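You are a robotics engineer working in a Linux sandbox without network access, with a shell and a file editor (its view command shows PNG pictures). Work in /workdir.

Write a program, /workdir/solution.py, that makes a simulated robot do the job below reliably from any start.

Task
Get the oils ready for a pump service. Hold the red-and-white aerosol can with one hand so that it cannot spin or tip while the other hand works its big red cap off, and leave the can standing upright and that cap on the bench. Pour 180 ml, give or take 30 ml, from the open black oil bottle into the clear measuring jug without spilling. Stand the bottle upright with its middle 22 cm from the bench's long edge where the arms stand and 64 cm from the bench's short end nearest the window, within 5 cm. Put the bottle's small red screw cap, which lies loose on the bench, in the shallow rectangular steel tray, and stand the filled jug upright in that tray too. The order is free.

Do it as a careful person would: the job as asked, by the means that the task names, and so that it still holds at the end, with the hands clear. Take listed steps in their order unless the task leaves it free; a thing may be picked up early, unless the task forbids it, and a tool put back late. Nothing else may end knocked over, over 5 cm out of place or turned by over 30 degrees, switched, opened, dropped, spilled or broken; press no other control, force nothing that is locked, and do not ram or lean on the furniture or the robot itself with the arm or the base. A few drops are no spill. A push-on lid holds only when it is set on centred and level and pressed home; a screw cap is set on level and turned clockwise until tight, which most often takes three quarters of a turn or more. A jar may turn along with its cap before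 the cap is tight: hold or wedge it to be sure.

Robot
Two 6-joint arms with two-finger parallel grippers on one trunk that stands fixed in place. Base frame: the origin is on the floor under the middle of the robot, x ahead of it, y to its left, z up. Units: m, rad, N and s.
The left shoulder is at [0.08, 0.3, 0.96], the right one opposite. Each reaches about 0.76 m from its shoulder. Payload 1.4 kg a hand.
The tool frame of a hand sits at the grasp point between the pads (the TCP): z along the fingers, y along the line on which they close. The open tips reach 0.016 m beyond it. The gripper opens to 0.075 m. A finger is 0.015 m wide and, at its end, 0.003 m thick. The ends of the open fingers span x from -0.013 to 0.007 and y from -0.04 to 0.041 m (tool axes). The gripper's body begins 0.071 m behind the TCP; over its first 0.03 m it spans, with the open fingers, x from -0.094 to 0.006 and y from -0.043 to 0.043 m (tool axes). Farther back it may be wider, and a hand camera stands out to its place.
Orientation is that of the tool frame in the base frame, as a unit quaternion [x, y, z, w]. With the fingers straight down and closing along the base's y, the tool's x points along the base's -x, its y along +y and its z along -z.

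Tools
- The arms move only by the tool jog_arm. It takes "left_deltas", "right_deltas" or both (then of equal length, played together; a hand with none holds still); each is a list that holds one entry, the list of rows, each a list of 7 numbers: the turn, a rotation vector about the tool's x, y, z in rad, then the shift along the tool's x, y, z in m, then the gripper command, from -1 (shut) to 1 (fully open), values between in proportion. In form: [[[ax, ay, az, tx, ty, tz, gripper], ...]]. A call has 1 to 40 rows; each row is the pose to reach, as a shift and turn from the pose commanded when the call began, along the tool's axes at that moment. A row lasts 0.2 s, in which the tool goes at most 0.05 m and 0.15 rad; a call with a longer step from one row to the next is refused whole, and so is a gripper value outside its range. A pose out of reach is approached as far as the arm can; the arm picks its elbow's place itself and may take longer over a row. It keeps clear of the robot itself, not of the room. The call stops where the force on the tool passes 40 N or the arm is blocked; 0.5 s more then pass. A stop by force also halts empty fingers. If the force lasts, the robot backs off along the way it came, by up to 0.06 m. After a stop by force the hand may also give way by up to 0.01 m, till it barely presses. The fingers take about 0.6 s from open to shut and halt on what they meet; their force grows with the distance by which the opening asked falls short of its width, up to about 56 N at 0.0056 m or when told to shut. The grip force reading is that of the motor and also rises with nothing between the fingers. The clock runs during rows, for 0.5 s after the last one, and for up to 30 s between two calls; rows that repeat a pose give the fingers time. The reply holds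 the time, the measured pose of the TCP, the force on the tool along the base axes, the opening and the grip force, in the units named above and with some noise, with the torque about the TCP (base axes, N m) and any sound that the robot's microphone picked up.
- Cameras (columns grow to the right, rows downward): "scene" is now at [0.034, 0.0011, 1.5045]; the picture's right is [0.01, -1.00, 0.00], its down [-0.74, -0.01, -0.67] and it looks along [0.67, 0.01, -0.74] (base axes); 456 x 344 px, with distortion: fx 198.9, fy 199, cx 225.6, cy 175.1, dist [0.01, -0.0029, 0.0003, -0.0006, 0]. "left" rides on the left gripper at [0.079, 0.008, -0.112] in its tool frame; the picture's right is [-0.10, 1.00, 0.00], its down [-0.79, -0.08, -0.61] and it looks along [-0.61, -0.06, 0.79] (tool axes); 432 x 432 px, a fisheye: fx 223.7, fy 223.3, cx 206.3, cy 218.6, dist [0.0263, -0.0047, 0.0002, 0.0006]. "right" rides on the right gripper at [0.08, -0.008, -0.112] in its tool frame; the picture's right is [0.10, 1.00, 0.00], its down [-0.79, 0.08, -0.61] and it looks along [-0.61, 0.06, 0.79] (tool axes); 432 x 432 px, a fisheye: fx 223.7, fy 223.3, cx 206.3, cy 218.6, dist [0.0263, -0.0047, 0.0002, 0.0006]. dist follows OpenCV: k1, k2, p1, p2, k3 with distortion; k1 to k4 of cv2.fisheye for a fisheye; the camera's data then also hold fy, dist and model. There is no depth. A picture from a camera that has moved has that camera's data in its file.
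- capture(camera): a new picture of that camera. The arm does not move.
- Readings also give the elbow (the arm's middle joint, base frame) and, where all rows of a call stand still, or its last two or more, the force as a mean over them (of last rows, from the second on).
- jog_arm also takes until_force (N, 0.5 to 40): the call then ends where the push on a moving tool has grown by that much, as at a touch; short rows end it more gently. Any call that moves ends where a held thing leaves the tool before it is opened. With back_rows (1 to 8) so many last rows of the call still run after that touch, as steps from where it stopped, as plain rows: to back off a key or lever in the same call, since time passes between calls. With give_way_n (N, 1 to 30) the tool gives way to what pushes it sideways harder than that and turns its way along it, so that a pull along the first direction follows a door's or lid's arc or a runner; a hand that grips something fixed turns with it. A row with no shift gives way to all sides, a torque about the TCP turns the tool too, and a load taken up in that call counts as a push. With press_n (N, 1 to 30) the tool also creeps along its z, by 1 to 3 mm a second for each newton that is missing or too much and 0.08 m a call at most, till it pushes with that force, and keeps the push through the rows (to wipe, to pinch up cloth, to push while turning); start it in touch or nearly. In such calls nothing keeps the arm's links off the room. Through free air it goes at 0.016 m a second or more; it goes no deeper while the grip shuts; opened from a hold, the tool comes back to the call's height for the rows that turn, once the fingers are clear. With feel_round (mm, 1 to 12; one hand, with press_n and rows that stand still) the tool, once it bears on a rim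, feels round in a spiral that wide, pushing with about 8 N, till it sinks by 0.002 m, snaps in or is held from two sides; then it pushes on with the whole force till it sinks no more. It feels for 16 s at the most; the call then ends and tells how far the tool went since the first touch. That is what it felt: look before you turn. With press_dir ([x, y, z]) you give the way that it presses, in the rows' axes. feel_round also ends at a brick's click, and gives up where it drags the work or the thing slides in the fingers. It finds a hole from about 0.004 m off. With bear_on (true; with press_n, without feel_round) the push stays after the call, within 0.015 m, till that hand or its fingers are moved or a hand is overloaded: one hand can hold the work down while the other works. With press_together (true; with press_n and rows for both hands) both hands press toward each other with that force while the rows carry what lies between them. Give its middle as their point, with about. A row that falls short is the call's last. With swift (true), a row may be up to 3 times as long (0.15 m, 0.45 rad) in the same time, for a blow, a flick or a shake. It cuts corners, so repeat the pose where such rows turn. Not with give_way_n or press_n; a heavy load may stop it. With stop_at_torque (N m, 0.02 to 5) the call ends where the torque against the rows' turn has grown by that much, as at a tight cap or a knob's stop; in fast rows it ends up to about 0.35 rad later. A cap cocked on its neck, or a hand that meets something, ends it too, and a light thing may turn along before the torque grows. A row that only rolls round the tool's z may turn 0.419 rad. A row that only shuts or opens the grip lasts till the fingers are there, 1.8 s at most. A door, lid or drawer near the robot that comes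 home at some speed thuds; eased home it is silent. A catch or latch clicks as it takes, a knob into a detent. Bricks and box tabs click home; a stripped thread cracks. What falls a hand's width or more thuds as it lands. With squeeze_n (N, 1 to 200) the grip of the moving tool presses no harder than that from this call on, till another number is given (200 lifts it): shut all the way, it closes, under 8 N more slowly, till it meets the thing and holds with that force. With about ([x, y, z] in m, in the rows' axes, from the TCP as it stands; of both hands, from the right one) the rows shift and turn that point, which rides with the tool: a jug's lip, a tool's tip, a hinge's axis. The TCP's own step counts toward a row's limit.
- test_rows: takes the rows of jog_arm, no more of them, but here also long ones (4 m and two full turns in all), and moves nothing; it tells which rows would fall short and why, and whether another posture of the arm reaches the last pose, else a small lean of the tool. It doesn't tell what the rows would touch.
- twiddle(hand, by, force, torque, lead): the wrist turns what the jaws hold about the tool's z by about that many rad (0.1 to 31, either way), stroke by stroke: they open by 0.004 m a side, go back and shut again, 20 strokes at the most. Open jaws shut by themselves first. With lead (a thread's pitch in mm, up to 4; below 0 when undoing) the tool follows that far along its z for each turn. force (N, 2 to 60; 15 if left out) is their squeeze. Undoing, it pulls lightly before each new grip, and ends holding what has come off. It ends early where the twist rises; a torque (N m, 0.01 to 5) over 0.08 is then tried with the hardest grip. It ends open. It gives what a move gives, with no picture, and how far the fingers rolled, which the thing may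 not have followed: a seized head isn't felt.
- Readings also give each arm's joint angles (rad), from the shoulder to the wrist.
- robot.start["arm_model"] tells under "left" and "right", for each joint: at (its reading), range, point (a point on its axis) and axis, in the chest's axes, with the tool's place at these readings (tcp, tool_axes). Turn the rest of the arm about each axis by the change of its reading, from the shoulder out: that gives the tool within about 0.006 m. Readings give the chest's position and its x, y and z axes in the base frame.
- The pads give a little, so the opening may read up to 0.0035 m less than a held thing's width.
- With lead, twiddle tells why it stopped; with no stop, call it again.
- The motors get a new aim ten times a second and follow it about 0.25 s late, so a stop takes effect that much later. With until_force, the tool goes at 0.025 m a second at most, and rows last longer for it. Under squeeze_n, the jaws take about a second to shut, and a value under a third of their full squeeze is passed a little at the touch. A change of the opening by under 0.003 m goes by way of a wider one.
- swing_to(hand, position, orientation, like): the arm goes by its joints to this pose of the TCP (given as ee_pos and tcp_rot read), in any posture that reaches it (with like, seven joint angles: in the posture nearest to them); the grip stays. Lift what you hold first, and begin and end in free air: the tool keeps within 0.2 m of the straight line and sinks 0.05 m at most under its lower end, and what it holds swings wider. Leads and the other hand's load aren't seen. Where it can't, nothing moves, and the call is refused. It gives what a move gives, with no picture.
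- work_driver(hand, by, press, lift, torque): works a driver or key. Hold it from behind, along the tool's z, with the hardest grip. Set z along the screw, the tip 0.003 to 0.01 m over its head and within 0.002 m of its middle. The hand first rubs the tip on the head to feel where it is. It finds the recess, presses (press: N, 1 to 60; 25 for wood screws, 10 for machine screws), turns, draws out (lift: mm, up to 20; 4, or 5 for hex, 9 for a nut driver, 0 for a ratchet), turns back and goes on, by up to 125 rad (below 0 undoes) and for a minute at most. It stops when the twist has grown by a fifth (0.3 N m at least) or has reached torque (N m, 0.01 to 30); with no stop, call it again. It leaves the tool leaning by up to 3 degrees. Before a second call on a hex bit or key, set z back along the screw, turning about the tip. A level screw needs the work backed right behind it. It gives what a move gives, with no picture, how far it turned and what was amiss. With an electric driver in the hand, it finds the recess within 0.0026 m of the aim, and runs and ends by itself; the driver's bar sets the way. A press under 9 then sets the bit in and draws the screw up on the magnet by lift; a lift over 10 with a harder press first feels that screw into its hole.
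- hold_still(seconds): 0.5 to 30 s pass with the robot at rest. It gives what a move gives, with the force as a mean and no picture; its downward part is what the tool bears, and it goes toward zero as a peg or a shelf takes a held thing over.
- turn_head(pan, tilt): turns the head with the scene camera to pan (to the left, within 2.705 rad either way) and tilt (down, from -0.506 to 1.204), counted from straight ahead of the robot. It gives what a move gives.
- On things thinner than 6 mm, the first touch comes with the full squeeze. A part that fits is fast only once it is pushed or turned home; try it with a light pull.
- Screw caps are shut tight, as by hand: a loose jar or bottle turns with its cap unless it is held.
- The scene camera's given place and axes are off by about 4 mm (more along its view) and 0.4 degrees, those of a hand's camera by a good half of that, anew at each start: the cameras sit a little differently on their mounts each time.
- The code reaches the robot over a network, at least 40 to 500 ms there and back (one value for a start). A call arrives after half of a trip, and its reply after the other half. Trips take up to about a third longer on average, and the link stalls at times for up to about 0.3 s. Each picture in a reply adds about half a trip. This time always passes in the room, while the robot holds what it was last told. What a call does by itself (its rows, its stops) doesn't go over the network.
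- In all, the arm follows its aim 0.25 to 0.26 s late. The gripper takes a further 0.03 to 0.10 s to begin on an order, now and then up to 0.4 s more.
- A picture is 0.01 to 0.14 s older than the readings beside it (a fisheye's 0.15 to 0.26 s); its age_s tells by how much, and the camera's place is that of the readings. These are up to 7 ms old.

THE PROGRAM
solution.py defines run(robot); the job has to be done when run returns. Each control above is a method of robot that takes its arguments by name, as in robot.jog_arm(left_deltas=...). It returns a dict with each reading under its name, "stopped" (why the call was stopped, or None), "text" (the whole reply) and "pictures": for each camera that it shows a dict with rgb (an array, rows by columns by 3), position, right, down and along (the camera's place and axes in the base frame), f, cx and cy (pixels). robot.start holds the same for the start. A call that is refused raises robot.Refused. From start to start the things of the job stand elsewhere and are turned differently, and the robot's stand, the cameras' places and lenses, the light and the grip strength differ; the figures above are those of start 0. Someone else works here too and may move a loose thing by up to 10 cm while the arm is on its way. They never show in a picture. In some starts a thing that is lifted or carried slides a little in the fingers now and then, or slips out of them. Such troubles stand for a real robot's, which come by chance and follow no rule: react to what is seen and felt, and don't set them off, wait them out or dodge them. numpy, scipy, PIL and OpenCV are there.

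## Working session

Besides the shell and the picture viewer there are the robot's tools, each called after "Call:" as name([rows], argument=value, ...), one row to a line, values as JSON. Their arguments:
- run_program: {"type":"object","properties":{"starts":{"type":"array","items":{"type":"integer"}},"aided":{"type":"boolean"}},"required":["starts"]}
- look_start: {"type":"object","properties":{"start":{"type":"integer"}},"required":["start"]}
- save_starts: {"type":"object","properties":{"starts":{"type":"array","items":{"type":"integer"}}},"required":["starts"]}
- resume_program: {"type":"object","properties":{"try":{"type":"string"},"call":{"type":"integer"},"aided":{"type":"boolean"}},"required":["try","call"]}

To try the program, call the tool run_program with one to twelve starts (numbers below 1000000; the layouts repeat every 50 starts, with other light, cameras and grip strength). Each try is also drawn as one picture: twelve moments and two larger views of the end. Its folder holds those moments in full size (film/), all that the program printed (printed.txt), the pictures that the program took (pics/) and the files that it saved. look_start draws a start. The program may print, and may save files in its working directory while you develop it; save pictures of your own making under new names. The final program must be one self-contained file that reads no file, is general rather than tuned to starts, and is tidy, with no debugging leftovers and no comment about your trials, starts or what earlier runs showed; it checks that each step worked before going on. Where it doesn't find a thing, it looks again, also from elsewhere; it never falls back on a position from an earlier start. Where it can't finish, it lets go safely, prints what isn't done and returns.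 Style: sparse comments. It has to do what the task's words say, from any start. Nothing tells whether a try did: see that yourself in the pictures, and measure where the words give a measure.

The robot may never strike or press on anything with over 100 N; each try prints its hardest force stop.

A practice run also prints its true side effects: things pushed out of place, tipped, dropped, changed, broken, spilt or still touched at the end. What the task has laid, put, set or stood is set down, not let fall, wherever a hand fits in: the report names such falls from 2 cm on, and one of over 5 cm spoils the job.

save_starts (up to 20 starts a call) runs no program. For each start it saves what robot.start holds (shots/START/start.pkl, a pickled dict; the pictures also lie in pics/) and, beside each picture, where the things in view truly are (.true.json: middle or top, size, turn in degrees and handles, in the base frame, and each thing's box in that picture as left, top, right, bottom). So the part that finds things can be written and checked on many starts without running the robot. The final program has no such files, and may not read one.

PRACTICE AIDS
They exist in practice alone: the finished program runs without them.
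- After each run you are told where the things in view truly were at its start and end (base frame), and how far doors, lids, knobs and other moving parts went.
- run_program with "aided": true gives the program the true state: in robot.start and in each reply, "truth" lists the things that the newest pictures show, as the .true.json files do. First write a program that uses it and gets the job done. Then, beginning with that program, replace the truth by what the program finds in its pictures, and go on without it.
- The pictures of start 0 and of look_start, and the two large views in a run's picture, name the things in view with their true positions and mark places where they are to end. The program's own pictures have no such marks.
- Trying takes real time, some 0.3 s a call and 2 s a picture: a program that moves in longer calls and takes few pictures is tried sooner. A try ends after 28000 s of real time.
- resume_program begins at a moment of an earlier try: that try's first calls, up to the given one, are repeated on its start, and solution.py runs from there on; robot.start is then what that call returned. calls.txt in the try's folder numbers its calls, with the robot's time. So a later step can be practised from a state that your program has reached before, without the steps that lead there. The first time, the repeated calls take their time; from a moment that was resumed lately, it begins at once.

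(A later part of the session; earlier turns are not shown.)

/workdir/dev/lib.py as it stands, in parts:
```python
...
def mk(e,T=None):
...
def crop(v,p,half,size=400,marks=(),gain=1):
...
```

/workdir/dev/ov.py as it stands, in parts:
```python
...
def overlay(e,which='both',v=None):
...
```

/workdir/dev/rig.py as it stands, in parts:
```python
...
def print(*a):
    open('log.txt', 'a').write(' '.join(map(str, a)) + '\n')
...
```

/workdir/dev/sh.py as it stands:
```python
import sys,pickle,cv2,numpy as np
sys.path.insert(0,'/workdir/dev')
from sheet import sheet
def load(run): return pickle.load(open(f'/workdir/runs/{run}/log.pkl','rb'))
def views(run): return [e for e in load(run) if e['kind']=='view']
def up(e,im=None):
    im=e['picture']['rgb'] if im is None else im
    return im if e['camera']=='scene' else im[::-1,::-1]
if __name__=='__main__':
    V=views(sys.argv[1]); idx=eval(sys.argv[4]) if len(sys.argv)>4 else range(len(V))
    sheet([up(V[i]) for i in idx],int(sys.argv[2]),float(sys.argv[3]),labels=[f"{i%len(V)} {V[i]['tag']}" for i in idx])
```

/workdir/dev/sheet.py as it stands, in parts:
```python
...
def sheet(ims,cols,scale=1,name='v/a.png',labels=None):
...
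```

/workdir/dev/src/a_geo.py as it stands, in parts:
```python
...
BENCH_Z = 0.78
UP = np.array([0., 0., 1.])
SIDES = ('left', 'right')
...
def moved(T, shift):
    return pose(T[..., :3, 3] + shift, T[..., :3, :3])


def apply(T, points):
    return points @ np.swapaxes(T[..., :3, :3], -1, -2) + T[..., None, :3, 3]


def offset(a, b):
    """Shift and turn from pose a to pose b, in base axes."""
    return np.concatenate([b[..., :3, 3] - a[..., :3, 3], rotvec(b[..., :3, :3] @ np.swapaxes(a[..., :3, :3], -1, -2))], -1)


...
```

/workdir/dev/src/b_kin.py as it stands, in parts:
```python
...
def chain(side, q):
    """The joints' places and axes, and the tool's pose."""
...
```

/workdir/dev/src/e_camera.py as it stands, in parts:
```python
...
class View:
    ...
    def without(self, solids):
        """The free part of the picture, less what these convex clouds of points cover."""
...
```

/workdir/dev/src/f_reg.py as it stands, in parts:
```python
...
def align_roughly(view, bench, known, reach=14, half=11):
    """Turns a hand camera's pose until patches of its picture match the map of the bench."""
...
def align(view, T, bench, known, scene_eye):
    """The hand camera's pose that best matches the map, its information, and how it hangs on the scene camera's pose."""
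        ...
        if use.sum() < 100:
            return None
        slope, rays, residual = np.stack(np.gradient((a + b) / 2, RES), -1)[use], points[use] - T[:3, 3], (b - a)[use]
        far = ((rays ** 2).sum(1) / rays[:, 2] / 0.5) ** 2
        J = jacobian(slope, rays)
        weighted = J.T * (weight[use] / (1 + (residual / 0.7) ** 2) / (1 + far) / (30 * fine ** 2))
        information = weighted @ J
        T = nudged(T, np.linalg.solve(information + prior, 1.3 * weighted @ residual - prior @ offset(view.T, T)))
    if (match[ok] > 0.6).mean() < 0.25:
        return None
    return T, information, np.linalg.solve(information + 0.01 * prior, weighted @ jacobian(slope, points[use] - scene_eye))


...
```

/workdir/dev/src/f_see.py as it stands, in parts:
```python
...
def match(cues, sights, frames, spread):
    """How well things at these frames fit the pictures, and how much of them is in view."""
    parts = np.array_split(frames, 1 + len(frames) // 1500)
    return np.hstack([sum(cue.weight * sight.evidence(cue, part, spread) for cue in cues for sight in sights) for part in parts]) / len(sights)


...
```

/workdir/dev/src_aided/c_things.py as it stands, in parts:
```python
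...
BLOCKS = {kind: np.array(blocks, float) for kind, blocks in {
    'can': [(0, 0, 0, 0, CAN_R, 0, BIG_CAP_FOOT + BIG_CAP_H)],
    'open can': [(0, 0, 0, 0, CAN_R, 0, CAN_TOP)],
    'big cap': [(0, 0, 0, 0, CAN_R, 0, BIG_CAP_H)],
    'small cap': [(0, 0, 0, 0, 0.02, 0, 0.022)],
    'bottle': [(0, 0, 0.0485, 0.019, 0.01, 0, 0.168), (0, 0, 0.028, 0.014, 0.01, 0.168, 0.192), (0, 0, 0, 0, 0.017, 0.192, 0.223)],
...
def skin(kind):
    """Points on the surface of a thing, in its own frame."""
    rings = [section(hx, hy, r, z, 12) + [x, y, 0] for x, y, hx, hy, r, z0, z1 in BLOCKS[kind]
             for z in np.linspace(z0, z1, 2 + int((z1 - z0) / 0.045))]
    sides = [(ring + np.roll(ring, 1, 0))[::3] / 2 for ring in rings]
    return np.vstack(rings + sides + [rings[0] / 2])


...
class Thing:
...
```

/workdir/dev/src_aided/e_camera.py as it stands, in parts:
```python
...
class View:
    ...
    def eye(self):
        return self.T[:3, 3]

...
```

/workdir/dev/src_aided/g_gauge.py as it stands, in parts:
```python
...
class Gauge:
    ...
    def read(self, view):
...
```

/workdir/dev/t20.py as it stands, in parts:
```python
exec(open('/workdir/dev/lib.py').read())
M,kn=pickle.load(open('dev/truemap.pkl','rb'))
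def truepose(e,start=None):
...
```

View /workdir/v/a.png

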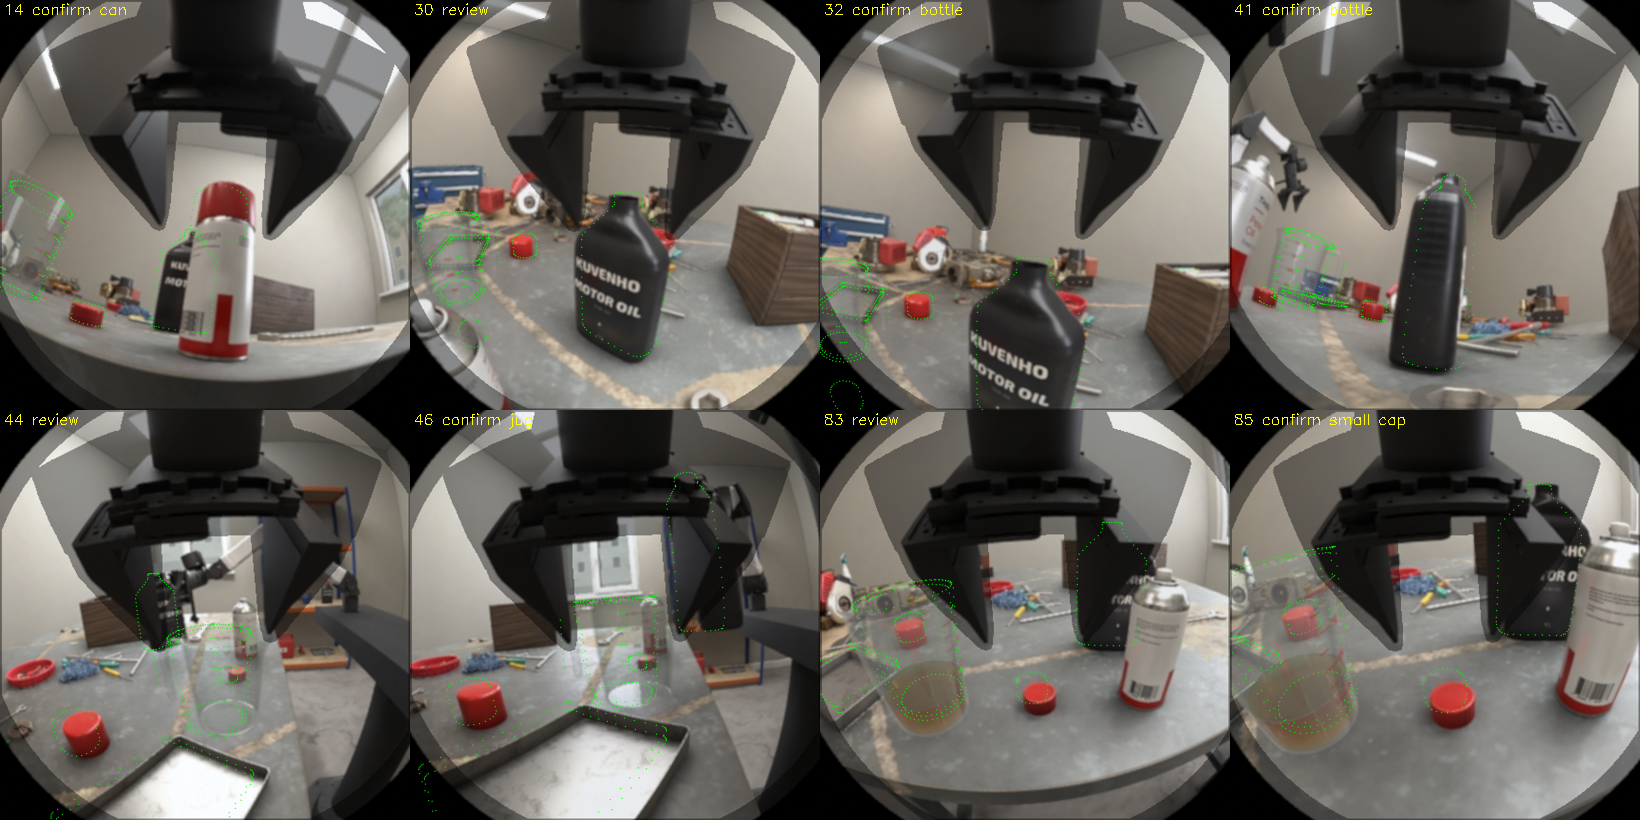

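```bash
cd /workdir; export OMP_NUM_THREADS=1 OPENBLAS_NUM_THREADS=1; (python dev/t20.py 012_start52 012_start53 012_start54 012_start55 012_start56 012_start57 010_start0 > /tmp/a.txt &  python dev/t20.py 012_start58 012_start59 012_start60 012_start61 012_start62 012_start63 > /tmp/b.txt; wait); cat /tmp/a.txt /tmp/b.txt | grep -c fail;  cat /tmp/a.txt /tmp/b.txt | wc -l
cat > dev/t38.py <<'EOF'
exec(open('/workdir/dev/lib.py').read())
from scipy.optimize import least_squares
D=[]
runs=[r for r in sorted(p.split('/')[-2] for p in glob.glob('/workdir/runs/*/true.pkl'))]
for n,r in enumerate(runs):
    for e in pickle.load(open(f'runs/{r}/true.pkl','rb')):
        if e['side']=='scene' or e['held']: continue
        s=e['side']; q=e['q']; places,axes,T=chain(s,q)
        lever=lambda p:-np.cross(axes,p-places)[:,2]
        hand=lever(apply(T,np.array([[-.04,0,-.1]]))[0]); fore=lever((places[2]+places[3])/2)*[0,1,1,0,0,0]; wrist=lever(places[3])*[0,1,1,0,0,0]; upper=lever((places[1]+places[2])/2)*[0,1,0,0,0,0]
        tau=9.8*(.8*hand+.7*wrist+1.*fore+1.5*upper)
        h=e['hist']; play=np.zeros(6)
        for st in np.diff(h,axis=0): play=np.clip(play+st/.02,-1,1)
        J=np.zeros((6,12)); C=e['read']
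        J[:,:6]=np.vstack([np.cross(axes,C[:3,3]-places).T,axes.T]); J[:,6:]=np.kron(np.eye(2),C[:3,:3])
        W=np.linalg.inv(np.linalg.inv(e['info']+np.eye(6))*.25+np.diag([.0007**2]*3+[.001**2]*3))
        D.append(dict(n=n,s=SIDES.index(s),J=J,y=offset(C,e['T']),tau=tau,play=play,L=np.linalg.cholesky(W).T,tag=e['tag'],q=q,r=r,i=e['n']))
print(len(D),'tau range',np.min([d['tau'] for d in D],0),np.max([d['tau'] for d in D],0))
def fit(feats,show=False):
    G=6*len(feats); N=G+24*len(runs); A=[];b=[]
    for d in D:
        row=np.zeros((6,N)); k=G+24*d['n']+12*d['s']; row[:,k:k+12]=d['J']
        for j,f in enumerate(feats): row[:,6*j:6*j+6]=d['J'][:,:6]*f(d)
        A.append(d['L']@row); b.append(d['L']@d['y']); d['row']=row
    prior=np.r_[[1.]*G,np.tile(1/np.r_[[.03]*6,[.0015]*3,[.003]*3],2*len(runs))]
    w=np.ones(len(D))
    for _ in range(4):
        AA=np.vstack([a*x for a,x in zip(A,w)]+[np.diag(prior)]); bb=np.r_[np.concatenate([a*x for a,x in zip(b,w)]),np.zeros(N)]
        x=np.linalg.lstsq(AA,bb,rcond=None)[0]; chi=np.array([((a@x-c)**2).sum() for a,c in zip(A,b)]); w=1/np.sqrt(1+chi/15)
    res=np.array([d['y']-d['row']@x for d in D])*[1e3,1e3,1e3,57.3,57.3,57.3]
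    np.set_printoptions(precision=2)
    print('chi med %.1f mean %.1f'%(np.median(chi),chi.mean()),'rms',res.std(0))
    cov=np.linalg.inv(AA.T@AA)
    for j in range(len(feats)): print('   ',np.degrees(x[6*j:6*j+6]),'+-',np.degrees(np.sqrt(np.diag(cov))[6*j:6*j+6]))
    print('    offsets sd',np.degrees(x[G:].reshape(-1,12)[:,:6].std(0)),'mean',np.degrees(x[G:].reshape(-1,12)[:,:6].mean(0)))
    if show:
        for k in np.argsort(-chi)[:12]: print(D[k]['r'],D[k]['i'],D[k]['tag'],'%.0f'%chi[k],res[k],np.degrees(D[k]['q']).round())
fit([],True)
fit([lambda d:d['tau']])
fit([lambda d:np.tanh(d['tau']/.05)])
fit([lambda d:d['play']])
fit([lambda d:d['tau'],lambda d:np.tanh(d['tau']/.05),lambda d:d['play']],True)
EOF
python dev/t38.py
```

```text
86
257
111 tau range [-0.   0.4  2.7  0.1 -0.2 -0. ] [-0.  11.6  5.5  0.9  0.3  0. ]
chi med 7.3 mean 18.7 rms [1.05 1.73 1.51 0.23 0.17 0.18]
    offsets sd [0.8  1.44 1.26 1.88 1.48 2.34] mean [ 0.2   0.18 -0.34  0.32  0.01  0.17]
010_start0 6 calibrate 205 [ 1.39 -5.79 -0.69 -0.41  0.07 -0.62] [ -8.   3.  75.  62. -12. -58.]
010_start1 12 review 146 [ 1.4  -3.65 -3.25 -0.74 -0.32 -0.  ] [ 41.   0. 103.  51.  23.  44.]
012_start63 14 bottle 125 [ 3.3  -5.92 -3.55 -0.4   0.01  0.02] [ 46. -12. 107.  60.  14.  32.]
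012_start60 14 bottle 73 [-3.06  0.56 -6.38 -0.04  0.01 -0.08] [26. 37. 50. 75. 17. 29.]
012_start58 7 calibrate 63 [ 0.92  3.24 -1.7   0.34 -0.27  0.07] [-0. -1. 94. 69.  0.  0.]
010_start1 10 calibrate 62 [-0.34  3.69  1.01  0.19 -0.03  0.35] [ 8.  4. 76. 61. 12. 61.]
010_start1 8 calibrate 55 [ 0.76  3.12  0.98  0.09 -0.41 -0.25] [-0. 10. 69. 85.  0.  0.]
012_start62 8 calibrate 54 [ 0.07  1.96  0.42 -0.66  0.16  0.08] [ 22.  19.  82.  67. -12. -42.]
012_start61 15 can 45 [ 0.77  1.09 -1.51  0.45 -0.05  0.18] [-22.   1. 107.  50. -18. -40.]
012_start60 7 calibrate 45 [-0.45 -5.03 -0.27  0.08 -0.31 -0.08] [ 0.  7. 94. 60.  0. -0.]
012_start62 9 calibrate 44 [-2.56  1.93 -1.27 -0.59 -0.12  0.1 ] [34. 11. 92. 61.  5. 13.]
012_start63 8 calibrate 42 [ 1.37 -3.14  4.42 -0.22  0.1  -0.16] [ 14.  23.  63.  79. -15. -47.]
chi med 6.9 mean 17.8 rms [0.99 1.74 1.6  0.22 0.15 0.18]
    [-0.    0.06  0.03  0.7  -0.79 -0.92] +- [57.3   0.01  0.04  0.11  0.24  3.2 ]
    offsets sd [0.8  1.43 1.28 1.85 1.48 2.35] mean [ 0.2  -0.28 -0.47  0.04  0.    0.16]
chi med 7.5 mean 18.6 rms [1.04 1.73 1.51 0.22 0.17 0.18]
    [-0.    0.22 -0.43  0.37 -0.04  0.05] +- [57.3   0.34  0.35  0.34  0.02  0.16]
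    offsets sd [0.8  1.44 1.26 1.88 1.48 2.34] mean [ 0.2   0.   -0.   -0.    0.01  0.16]
chi med 6.1 mean 14.8 rms [1.   1.68 1.53 0.22 0.15 0.14]
    [-0.15  0.02  0.02 -0.07 -0.   -0.1 ] +- [0.01 0.02 0.02 0.02 0.02 0.01]
    offsets sd [0.74 1.46 1.28 1.87 1.48 2.33] mean [ 0.18  0.19 -0.39  0.33 -0.01  0.15]
chi med 5.3 mean 13.7 rms [0.96 1.67 1.62 0.21 0.13 0.15]
    [ -0.     0.06   0.02   0.48  -1.97 -10.28] +- [57.3   0.01  0.05  0.12  0.5  56.9 ]
    [-0.   -0.24 -0.54  0.17  0.16 -0.12] +- [57.3   0.34  0.43  0.34  0.05  2.93]
    [-0.16 -0.01  0.03 -0.04 -0.02 -0.12] +- [0.01 0.02 0.02 0.02 0.02 0.01]
    offsets sd [0.74 1.46 1.31 1.86 1.47 2.35] mean [ 0.18 -0.   -0.    0.01  0.    0.15]
012_start63 14 bottle 146 [ 3.07 -5.5  -4.54 -0.47  0.12  0.05] [ 46. -12. 107.  60.  14.  32.]
010_start1 12 review 141 [ 0.6  -3.58 -3.75 -0.73 -0.24  0.04] [ 41.   0. 103.  51.  23.  44.]
010_start0 6 calibrate 82 [ 1.72 -4.48 -2.52 -0.16  0.08 -0.31] [ -8.   3.  75.  62. -12. -58.]
012_start60 14 bottle 64 [-3.27  1.12 -5.63  0.06  0.   -0.1 ] [26. 37. 50. 75. 17. 29.]
012_start58 7 calibrate 62 [ 1.01  3.49 -2.16  0.35 -0.1   0.02] [-0. -1. 94. 69.  0.  0.]
012_start58 15 can 53 [ 2.61  1.12 -4.25  0.3   0.03  0.07] [ 12. -12. 119.  43.  -4.  -3.]
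010_start0 62 confirm small cap 50 [ 1.41  3.21  4.34 -0.03 -0.02 -0.76] [-47.  48.  64.  41. -36. -52.]
012_start56 9 calibrate 42 [-0.8   1.11 -1.39 -0.41  0.28 -0.02] [32. 25. 63. 76. 10. 27.]
012_start62 9 calibrate 38 [-2.31  2.04 -1.07 -0.58 -0.26  0.05] [34. 11. 92. 61.  5. 13.]
012_start62 8 calibrate 37 [ 0.41  1.21  0.7  -0.45 -0.08  0.27] [ 22.  19.  82.  67. -12. -42.]
012_start57 7 calibrate 35 [ 0.14 -2.04 -0.87  0.46 -0.16 -0.  ] [-0. -1. 93. 69. -0.  0.]
012_start55 8 calibrate 32 [-1.09  2.2   2.49 -0.57 -0.2   0.01] [ 22.  26.  72.  68.  -7. -27.]
```

```bash
cd /workdir; cat > dev/t39.py <<'EOF'
__name__='x'
exec(open('/workdir/dev/ov.py').read())
V=views('010_start1'); ims=[]
for i in (44,46,47,77):
    e=V[i]; print(i,1e3*e['truth']['jug'][:3],1e3*e['things']['jug'][1],1e3*mk(e).eye,np.degrees(e['arms']['left']['q']))
    ims.append(overlay(e,'truth')[330:760,230:660])
V=views('010_start0')
for i in (54,60,70,72):
    e=V[i]; v=mk(e); ims.append(crop(v,e['things']['jug'][1]+.06*UP,.1,430)); print(i,e['camera'],e['tag'],1e3*v.eye)
sheet(ims,4,.9)
EOF
python dev/t39.py
```

```text
44 [453. 159. 852.] [453. 159. 780.] [ 384.6  436.1 1007.5] [13.4 14.7 91.9 71.4 42.  87.3]
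46 [453. 159. 852.] [453. 159. 780.] [382.9 452.8 918.2] [ 19.   20.9 103.1  61.   49.8  96.3]
47 [453. 159. 852.] [453. 159. 780.] [382.7 452.9 917.9] [ 19.   20.9 103.1  61.   49.8  96.3]
77 [453. 159. 852.] [453. 159. 780.] [382.7 453.1 917.1] [ 19.1  21.1 102.9  61.1  49.8  96.5]
54 left full [428.8 310.9 913. ]
60 left review [297.5 -70.9 973.1]
70 left review [ 503.2  333.  1011.1]
72 left confirm jug [ 538.7  197.5 1003.2]
```

View /workdir/v/a.png

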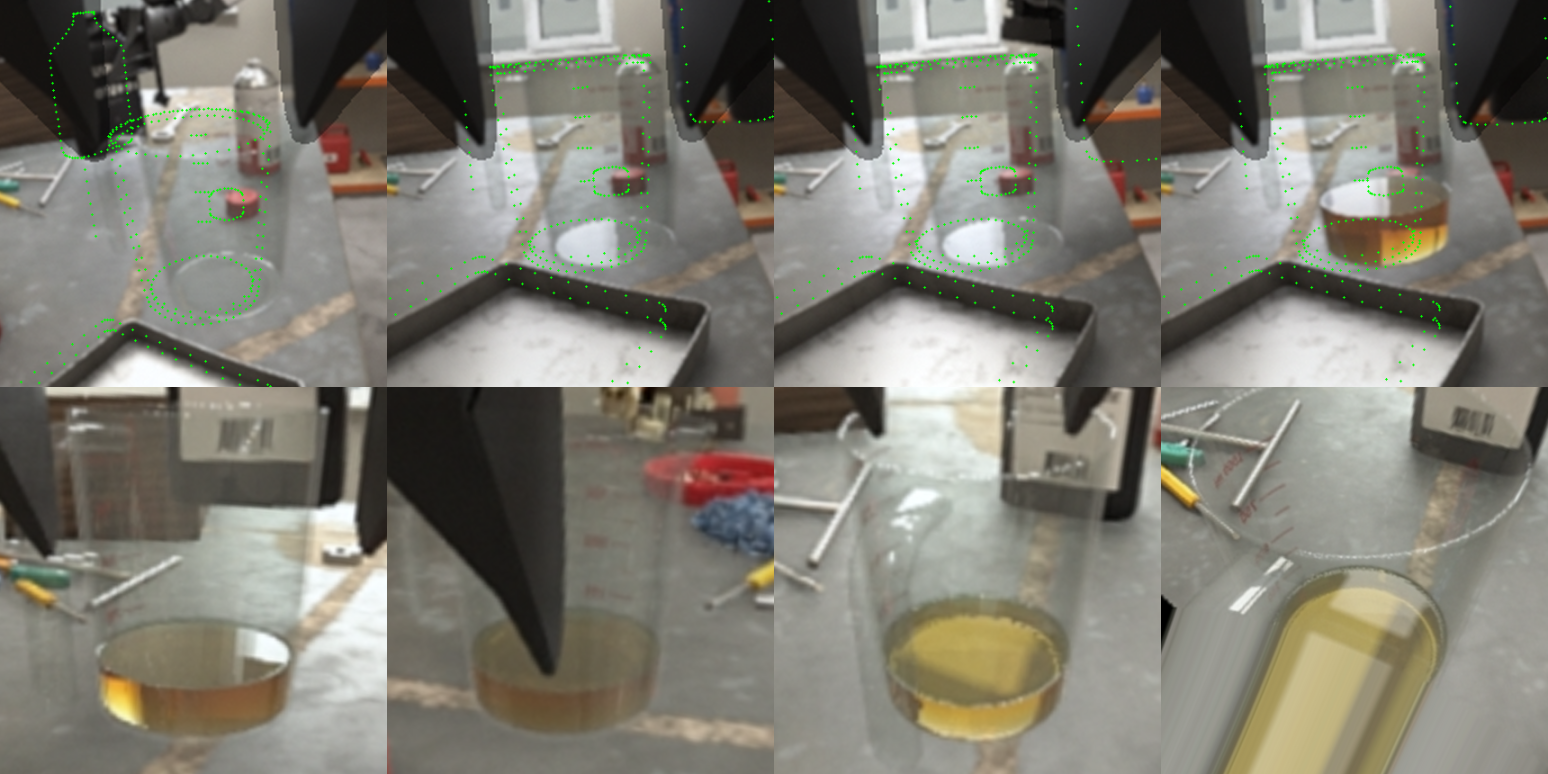

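```bash
cd /workdir; cat > dev/t40.py <<'EOF'
exec(open('/workdir/dev/lib.py').read())
src=open('/workdir/dev/src/f_reg.py').read().replace("    if (match[ok] > 0.6).mean() < 0.25:\n        return None\n","    Q.append((match[ok] > 0.6).mean())\n"); Q=[]; exec(src)
M,kn=pickle.load(open('dev/truemap.pkl','rb'))
run=sys.argv[1]; V=views(run)
for i,e in enumerate(V):
    if e['camera']=='scene' or e['tag'] in('pour',) or e['arms'][e['camera']]['held']: continue
    tr=e['truth']; sh=np.array([.34-tr['edge'],-.82-tr['end'],0]); v=mk(e)
    others=[Thing(k,np.r_[t[:2],BENCH_Z],t[3]) for k,t in tr.items() if k in BLOCKS and k!='jug']
    v.free=v.without(v.covers+[apply(t.frame,skin(t.kind)) for t in others])
    v.T=moved(v.T,sh); T0=v.T; out=''
    for start in (v.T,align_roughly(v,M,kn)):
        Q.clear(); f=align(v,start,M,kn,np.array([.034,0,1.5])+sh)
        out+=' | '+('fail' if f is None else '%.2f %s'%(Q[0],offset(T0,f[0])*[1e3,1e3,1e3,57.3,57.3,57.3]))
    print(i,e['camera'][0],e['tag'][:12],np.degrees(e['arms'][e['camera']]['q']).round().astype(int),out)
EOF
python dev/t40.py 010_start1
```

```text
4 l calibrate [ 0 10 70 85  0  0]  | 0.46 [6.4 4.9 1.6 0.1 0.1 0.1] | 0.46 [6.4 4.9 1.6 0.1 0.1 0.1]
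5 l calibrate [-19   7  73  63  -1  44]  | 0.40 [7.6 4.7 1.9 0.3 0.  0.1] | 0.40 [7.6 4.7 1.9 0.3 0.  0.1]
6 l calibrate [ -7   4  76  63 -11 -59]  | 0.65 [ 9.2  3.8  0.   0.4 -0.2 -0. ] | 0.65 [ 9.2  3.8  0.   0.4 -0.2 -0. ]
7 l calibrate [-15  20  56  62  13  13]  | 0.39 [ 7.9  3.8  3.1  0.5 -0.   0.3] | 0.39 [ 7.9  3.8  3.   0.5 -0.   0.3]
8 r calibrate [ 0 10 69 85  0  0]  | 0.54 [ 8.3  4.6 -2.5  0.3 -0.4 -0. ] | 0.54 [ 8.3  4.6 -2.5  0.3 -0.4 -0. ]
9 r calibrate [ 19   7  73  63   1 -44]  | 0.44 [ 8.6  2.5 -0.7  0.  -0.2  0.2] | 0.44 [ 8.6  2.5 -0.7  0.  -0.2  0.2]
10 r calibrate [ 7  4 76 64 11 60]  | 0.64 [ 8.2  3.   0.9  0.1 -0.4  0.3] | 0.64 [ 8.2  3.   0.9  0.1 -0.4  0.3]
11 r calibrate [ 15  19  57  61 -13 -13]  | 0.47 [ 6.9  2.8  0.2 -0.  -0.3 -0.4] | 0.47 [ 6.9  2.8  0.2 -0.  -0.3 -0.4]
12 r review [ 40   1 103  54  22  43]  | 0.45 [13.   3.4 -1.9 -0.2 -0.6  0.2] | 0.45 [13.   3.4 -1.9 -0.2 -0.6  0.2]
14 r confirm can [ 65  13 160 -59  71  23]  | fail | fail
15 r confirm can [ 53  19 156 -69  60  14]  | 0.11 [-0.3 -0.3 -0.6  0.   0.2 -0.1] | 0.11 [-0.3 -0.3 -0.6  0.   0.2 -0.1]
17 l spot cap [-22  15  92  40  51  50]  | 0.00 [ 0.  -0.2 -0.  -0.1  0.  -0. ] | 0.00 [ 0.1 -0.2 -0.  -0.1 -0.1  0.1]
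18 l spot cap [-27  21  85  36  48  44]  | 0.00 [-0.3 -0.  -0.1  0.   0.3 -0.3] | 0.00 [-0.3 -0.  -0.1  0.   0.3 -0.3]
19 l at cap [-33  25  78  35  45  37]  | 0.00 [-0.3 -0.   0.  -0.1  0.2 -0.3] | 0.00 [-0.3 -0.   0.  -0.1  0.2 -0.3]
24 r released [ 45  23 150 -74  52  10]  | fail | fail
28 l released [ 2 43 99 -9 19 17]  | fail | fail
30 r review [ 12  29  71  41 -18 -21]  | 0.53 [13.5  2.9  0.3 -0.1 -0.6  0. ] | 0.53 [13.5  2.9  0.3 -0.1 -0.6  0. ]
32 r confirm bott [ 12  26  76  22 -23 -15]  | 0.51 [10.7  4.6 -0.4 -0.1 -0.7 -0.1] | 0.51 [10.7  4.6 -0.4 -0.1 -0.7 -0.1]
33 r confirm bott [ 14  34  70  20 -22 -14]  | 0.51 [10.2  4.3 -0.5 -0.1 -0.8 -0.2] | 0.50 [10.2  4.3 -0.5 -0.1 -0.8 -0.2]
38 r released [21 42 62 19 17 11]  | 0.11 [ 2.  -1.3  2.   0.5 -0.2 -0.8] | 0.12 [ 2.9 -0.9  2.1  0.2 -0.4 -0.5]
39 r review [  5  40  53  53 -27 -34]  | 0.46 [12.4  5.1  0.9  0.  -0.7  0.1] | 0.46 [12.4  5.1  0.9  0.  -0.7  0.1]
41 r confirm bott [ -6  47  93 -26 -69 -23]  | fail | fail
42 r confirm bott [ -1  52  85 -27 -63 -17]  | 0.00 [ 0.1  0.   0.4  0.2 -0.2 -0.1] | 0.00 [ 0.1  0.   0.4  0.2 -0.2 -0.1]
44 l review [13 15 92 71 42 87]  | 0.01 [ 0.1 -0.2  0.5 -0.2 -0.4  0.4] | 0.16 [10.   1.8 -0.   0.  -0.9  1.1]
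46 l confirm jug [ 19  21 103  61  50  96]  | 0.03 [ 0.2  0.1  0.1 -0.  -0.4  0.4] | 0.03 [ 0.2  0.   0.2 -0.2 -0.4  0.4]
47 l empty [ 19  21 103  61  50  96]  | 0.05 [ 0.3  0.2  0.1  0.  -0.3  0.3] | 0.05 [ 0.3  0.1  0.2 -0.1 -0.3  0.3]
77 l full [ 19  21 103  61  50  96]  | 0.00 [ 0.3  0.1  0.1 -0.1 -0.2  0.4] | 0.00 [ 0.3  0.   0.1 -0.1 -0.2  0.4]
81 r released [  1  43 102 -23 -71 -27]  | fail | fail
83 l review [-47  20  98  39 -22 -43]  | 0.00 [ 0.8 -0.5 -0.2 -0.5 -0.4 -0.6] | 0.23 [17.9  4.5 -1.1  0.7 -1.1  0.2]
85 l confirm smal [-41  32  90  34 -19 -37]  | 0.02 [-0.1  0.8  0.5  0.4 -0.6  0.6] | 0.22 [15.2  3.   0.5  0.8 -1.2  0. ]
86 l confirm smal [-40  37  92  28 -19 -36]  | 0.08 [-0.7  0.3  0.8  0.1 -0.8 -0.1] | 0.07 [-0.7  0.3  0.8  0.1 -0.9 -0.1]
```

```bash
cd /workdir
cat > dev/t41.py <<'EOF'
exec(open('/workdir/dev/lib.py').read())
ims=[]
for r,idx in (('010_start0',[24,30,35,60,29]),('010_start1',[24,44,83,85,29])):
    V=views(r)
    for i in idx:
        e=V[i]; v=mk(e); ims.append(crop(v,np.r_[e['truth']['can'][:2],.86],.11,270))
for r in ('010_start0','010_start1'):
    V=views(r)
    for i in (17,18,19): ims.append(cv2.resize(up(V[i]),(270,270)))
sheet(ims,6,1)
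EOF
python dev/t41.py
```

```text
(no output)
```

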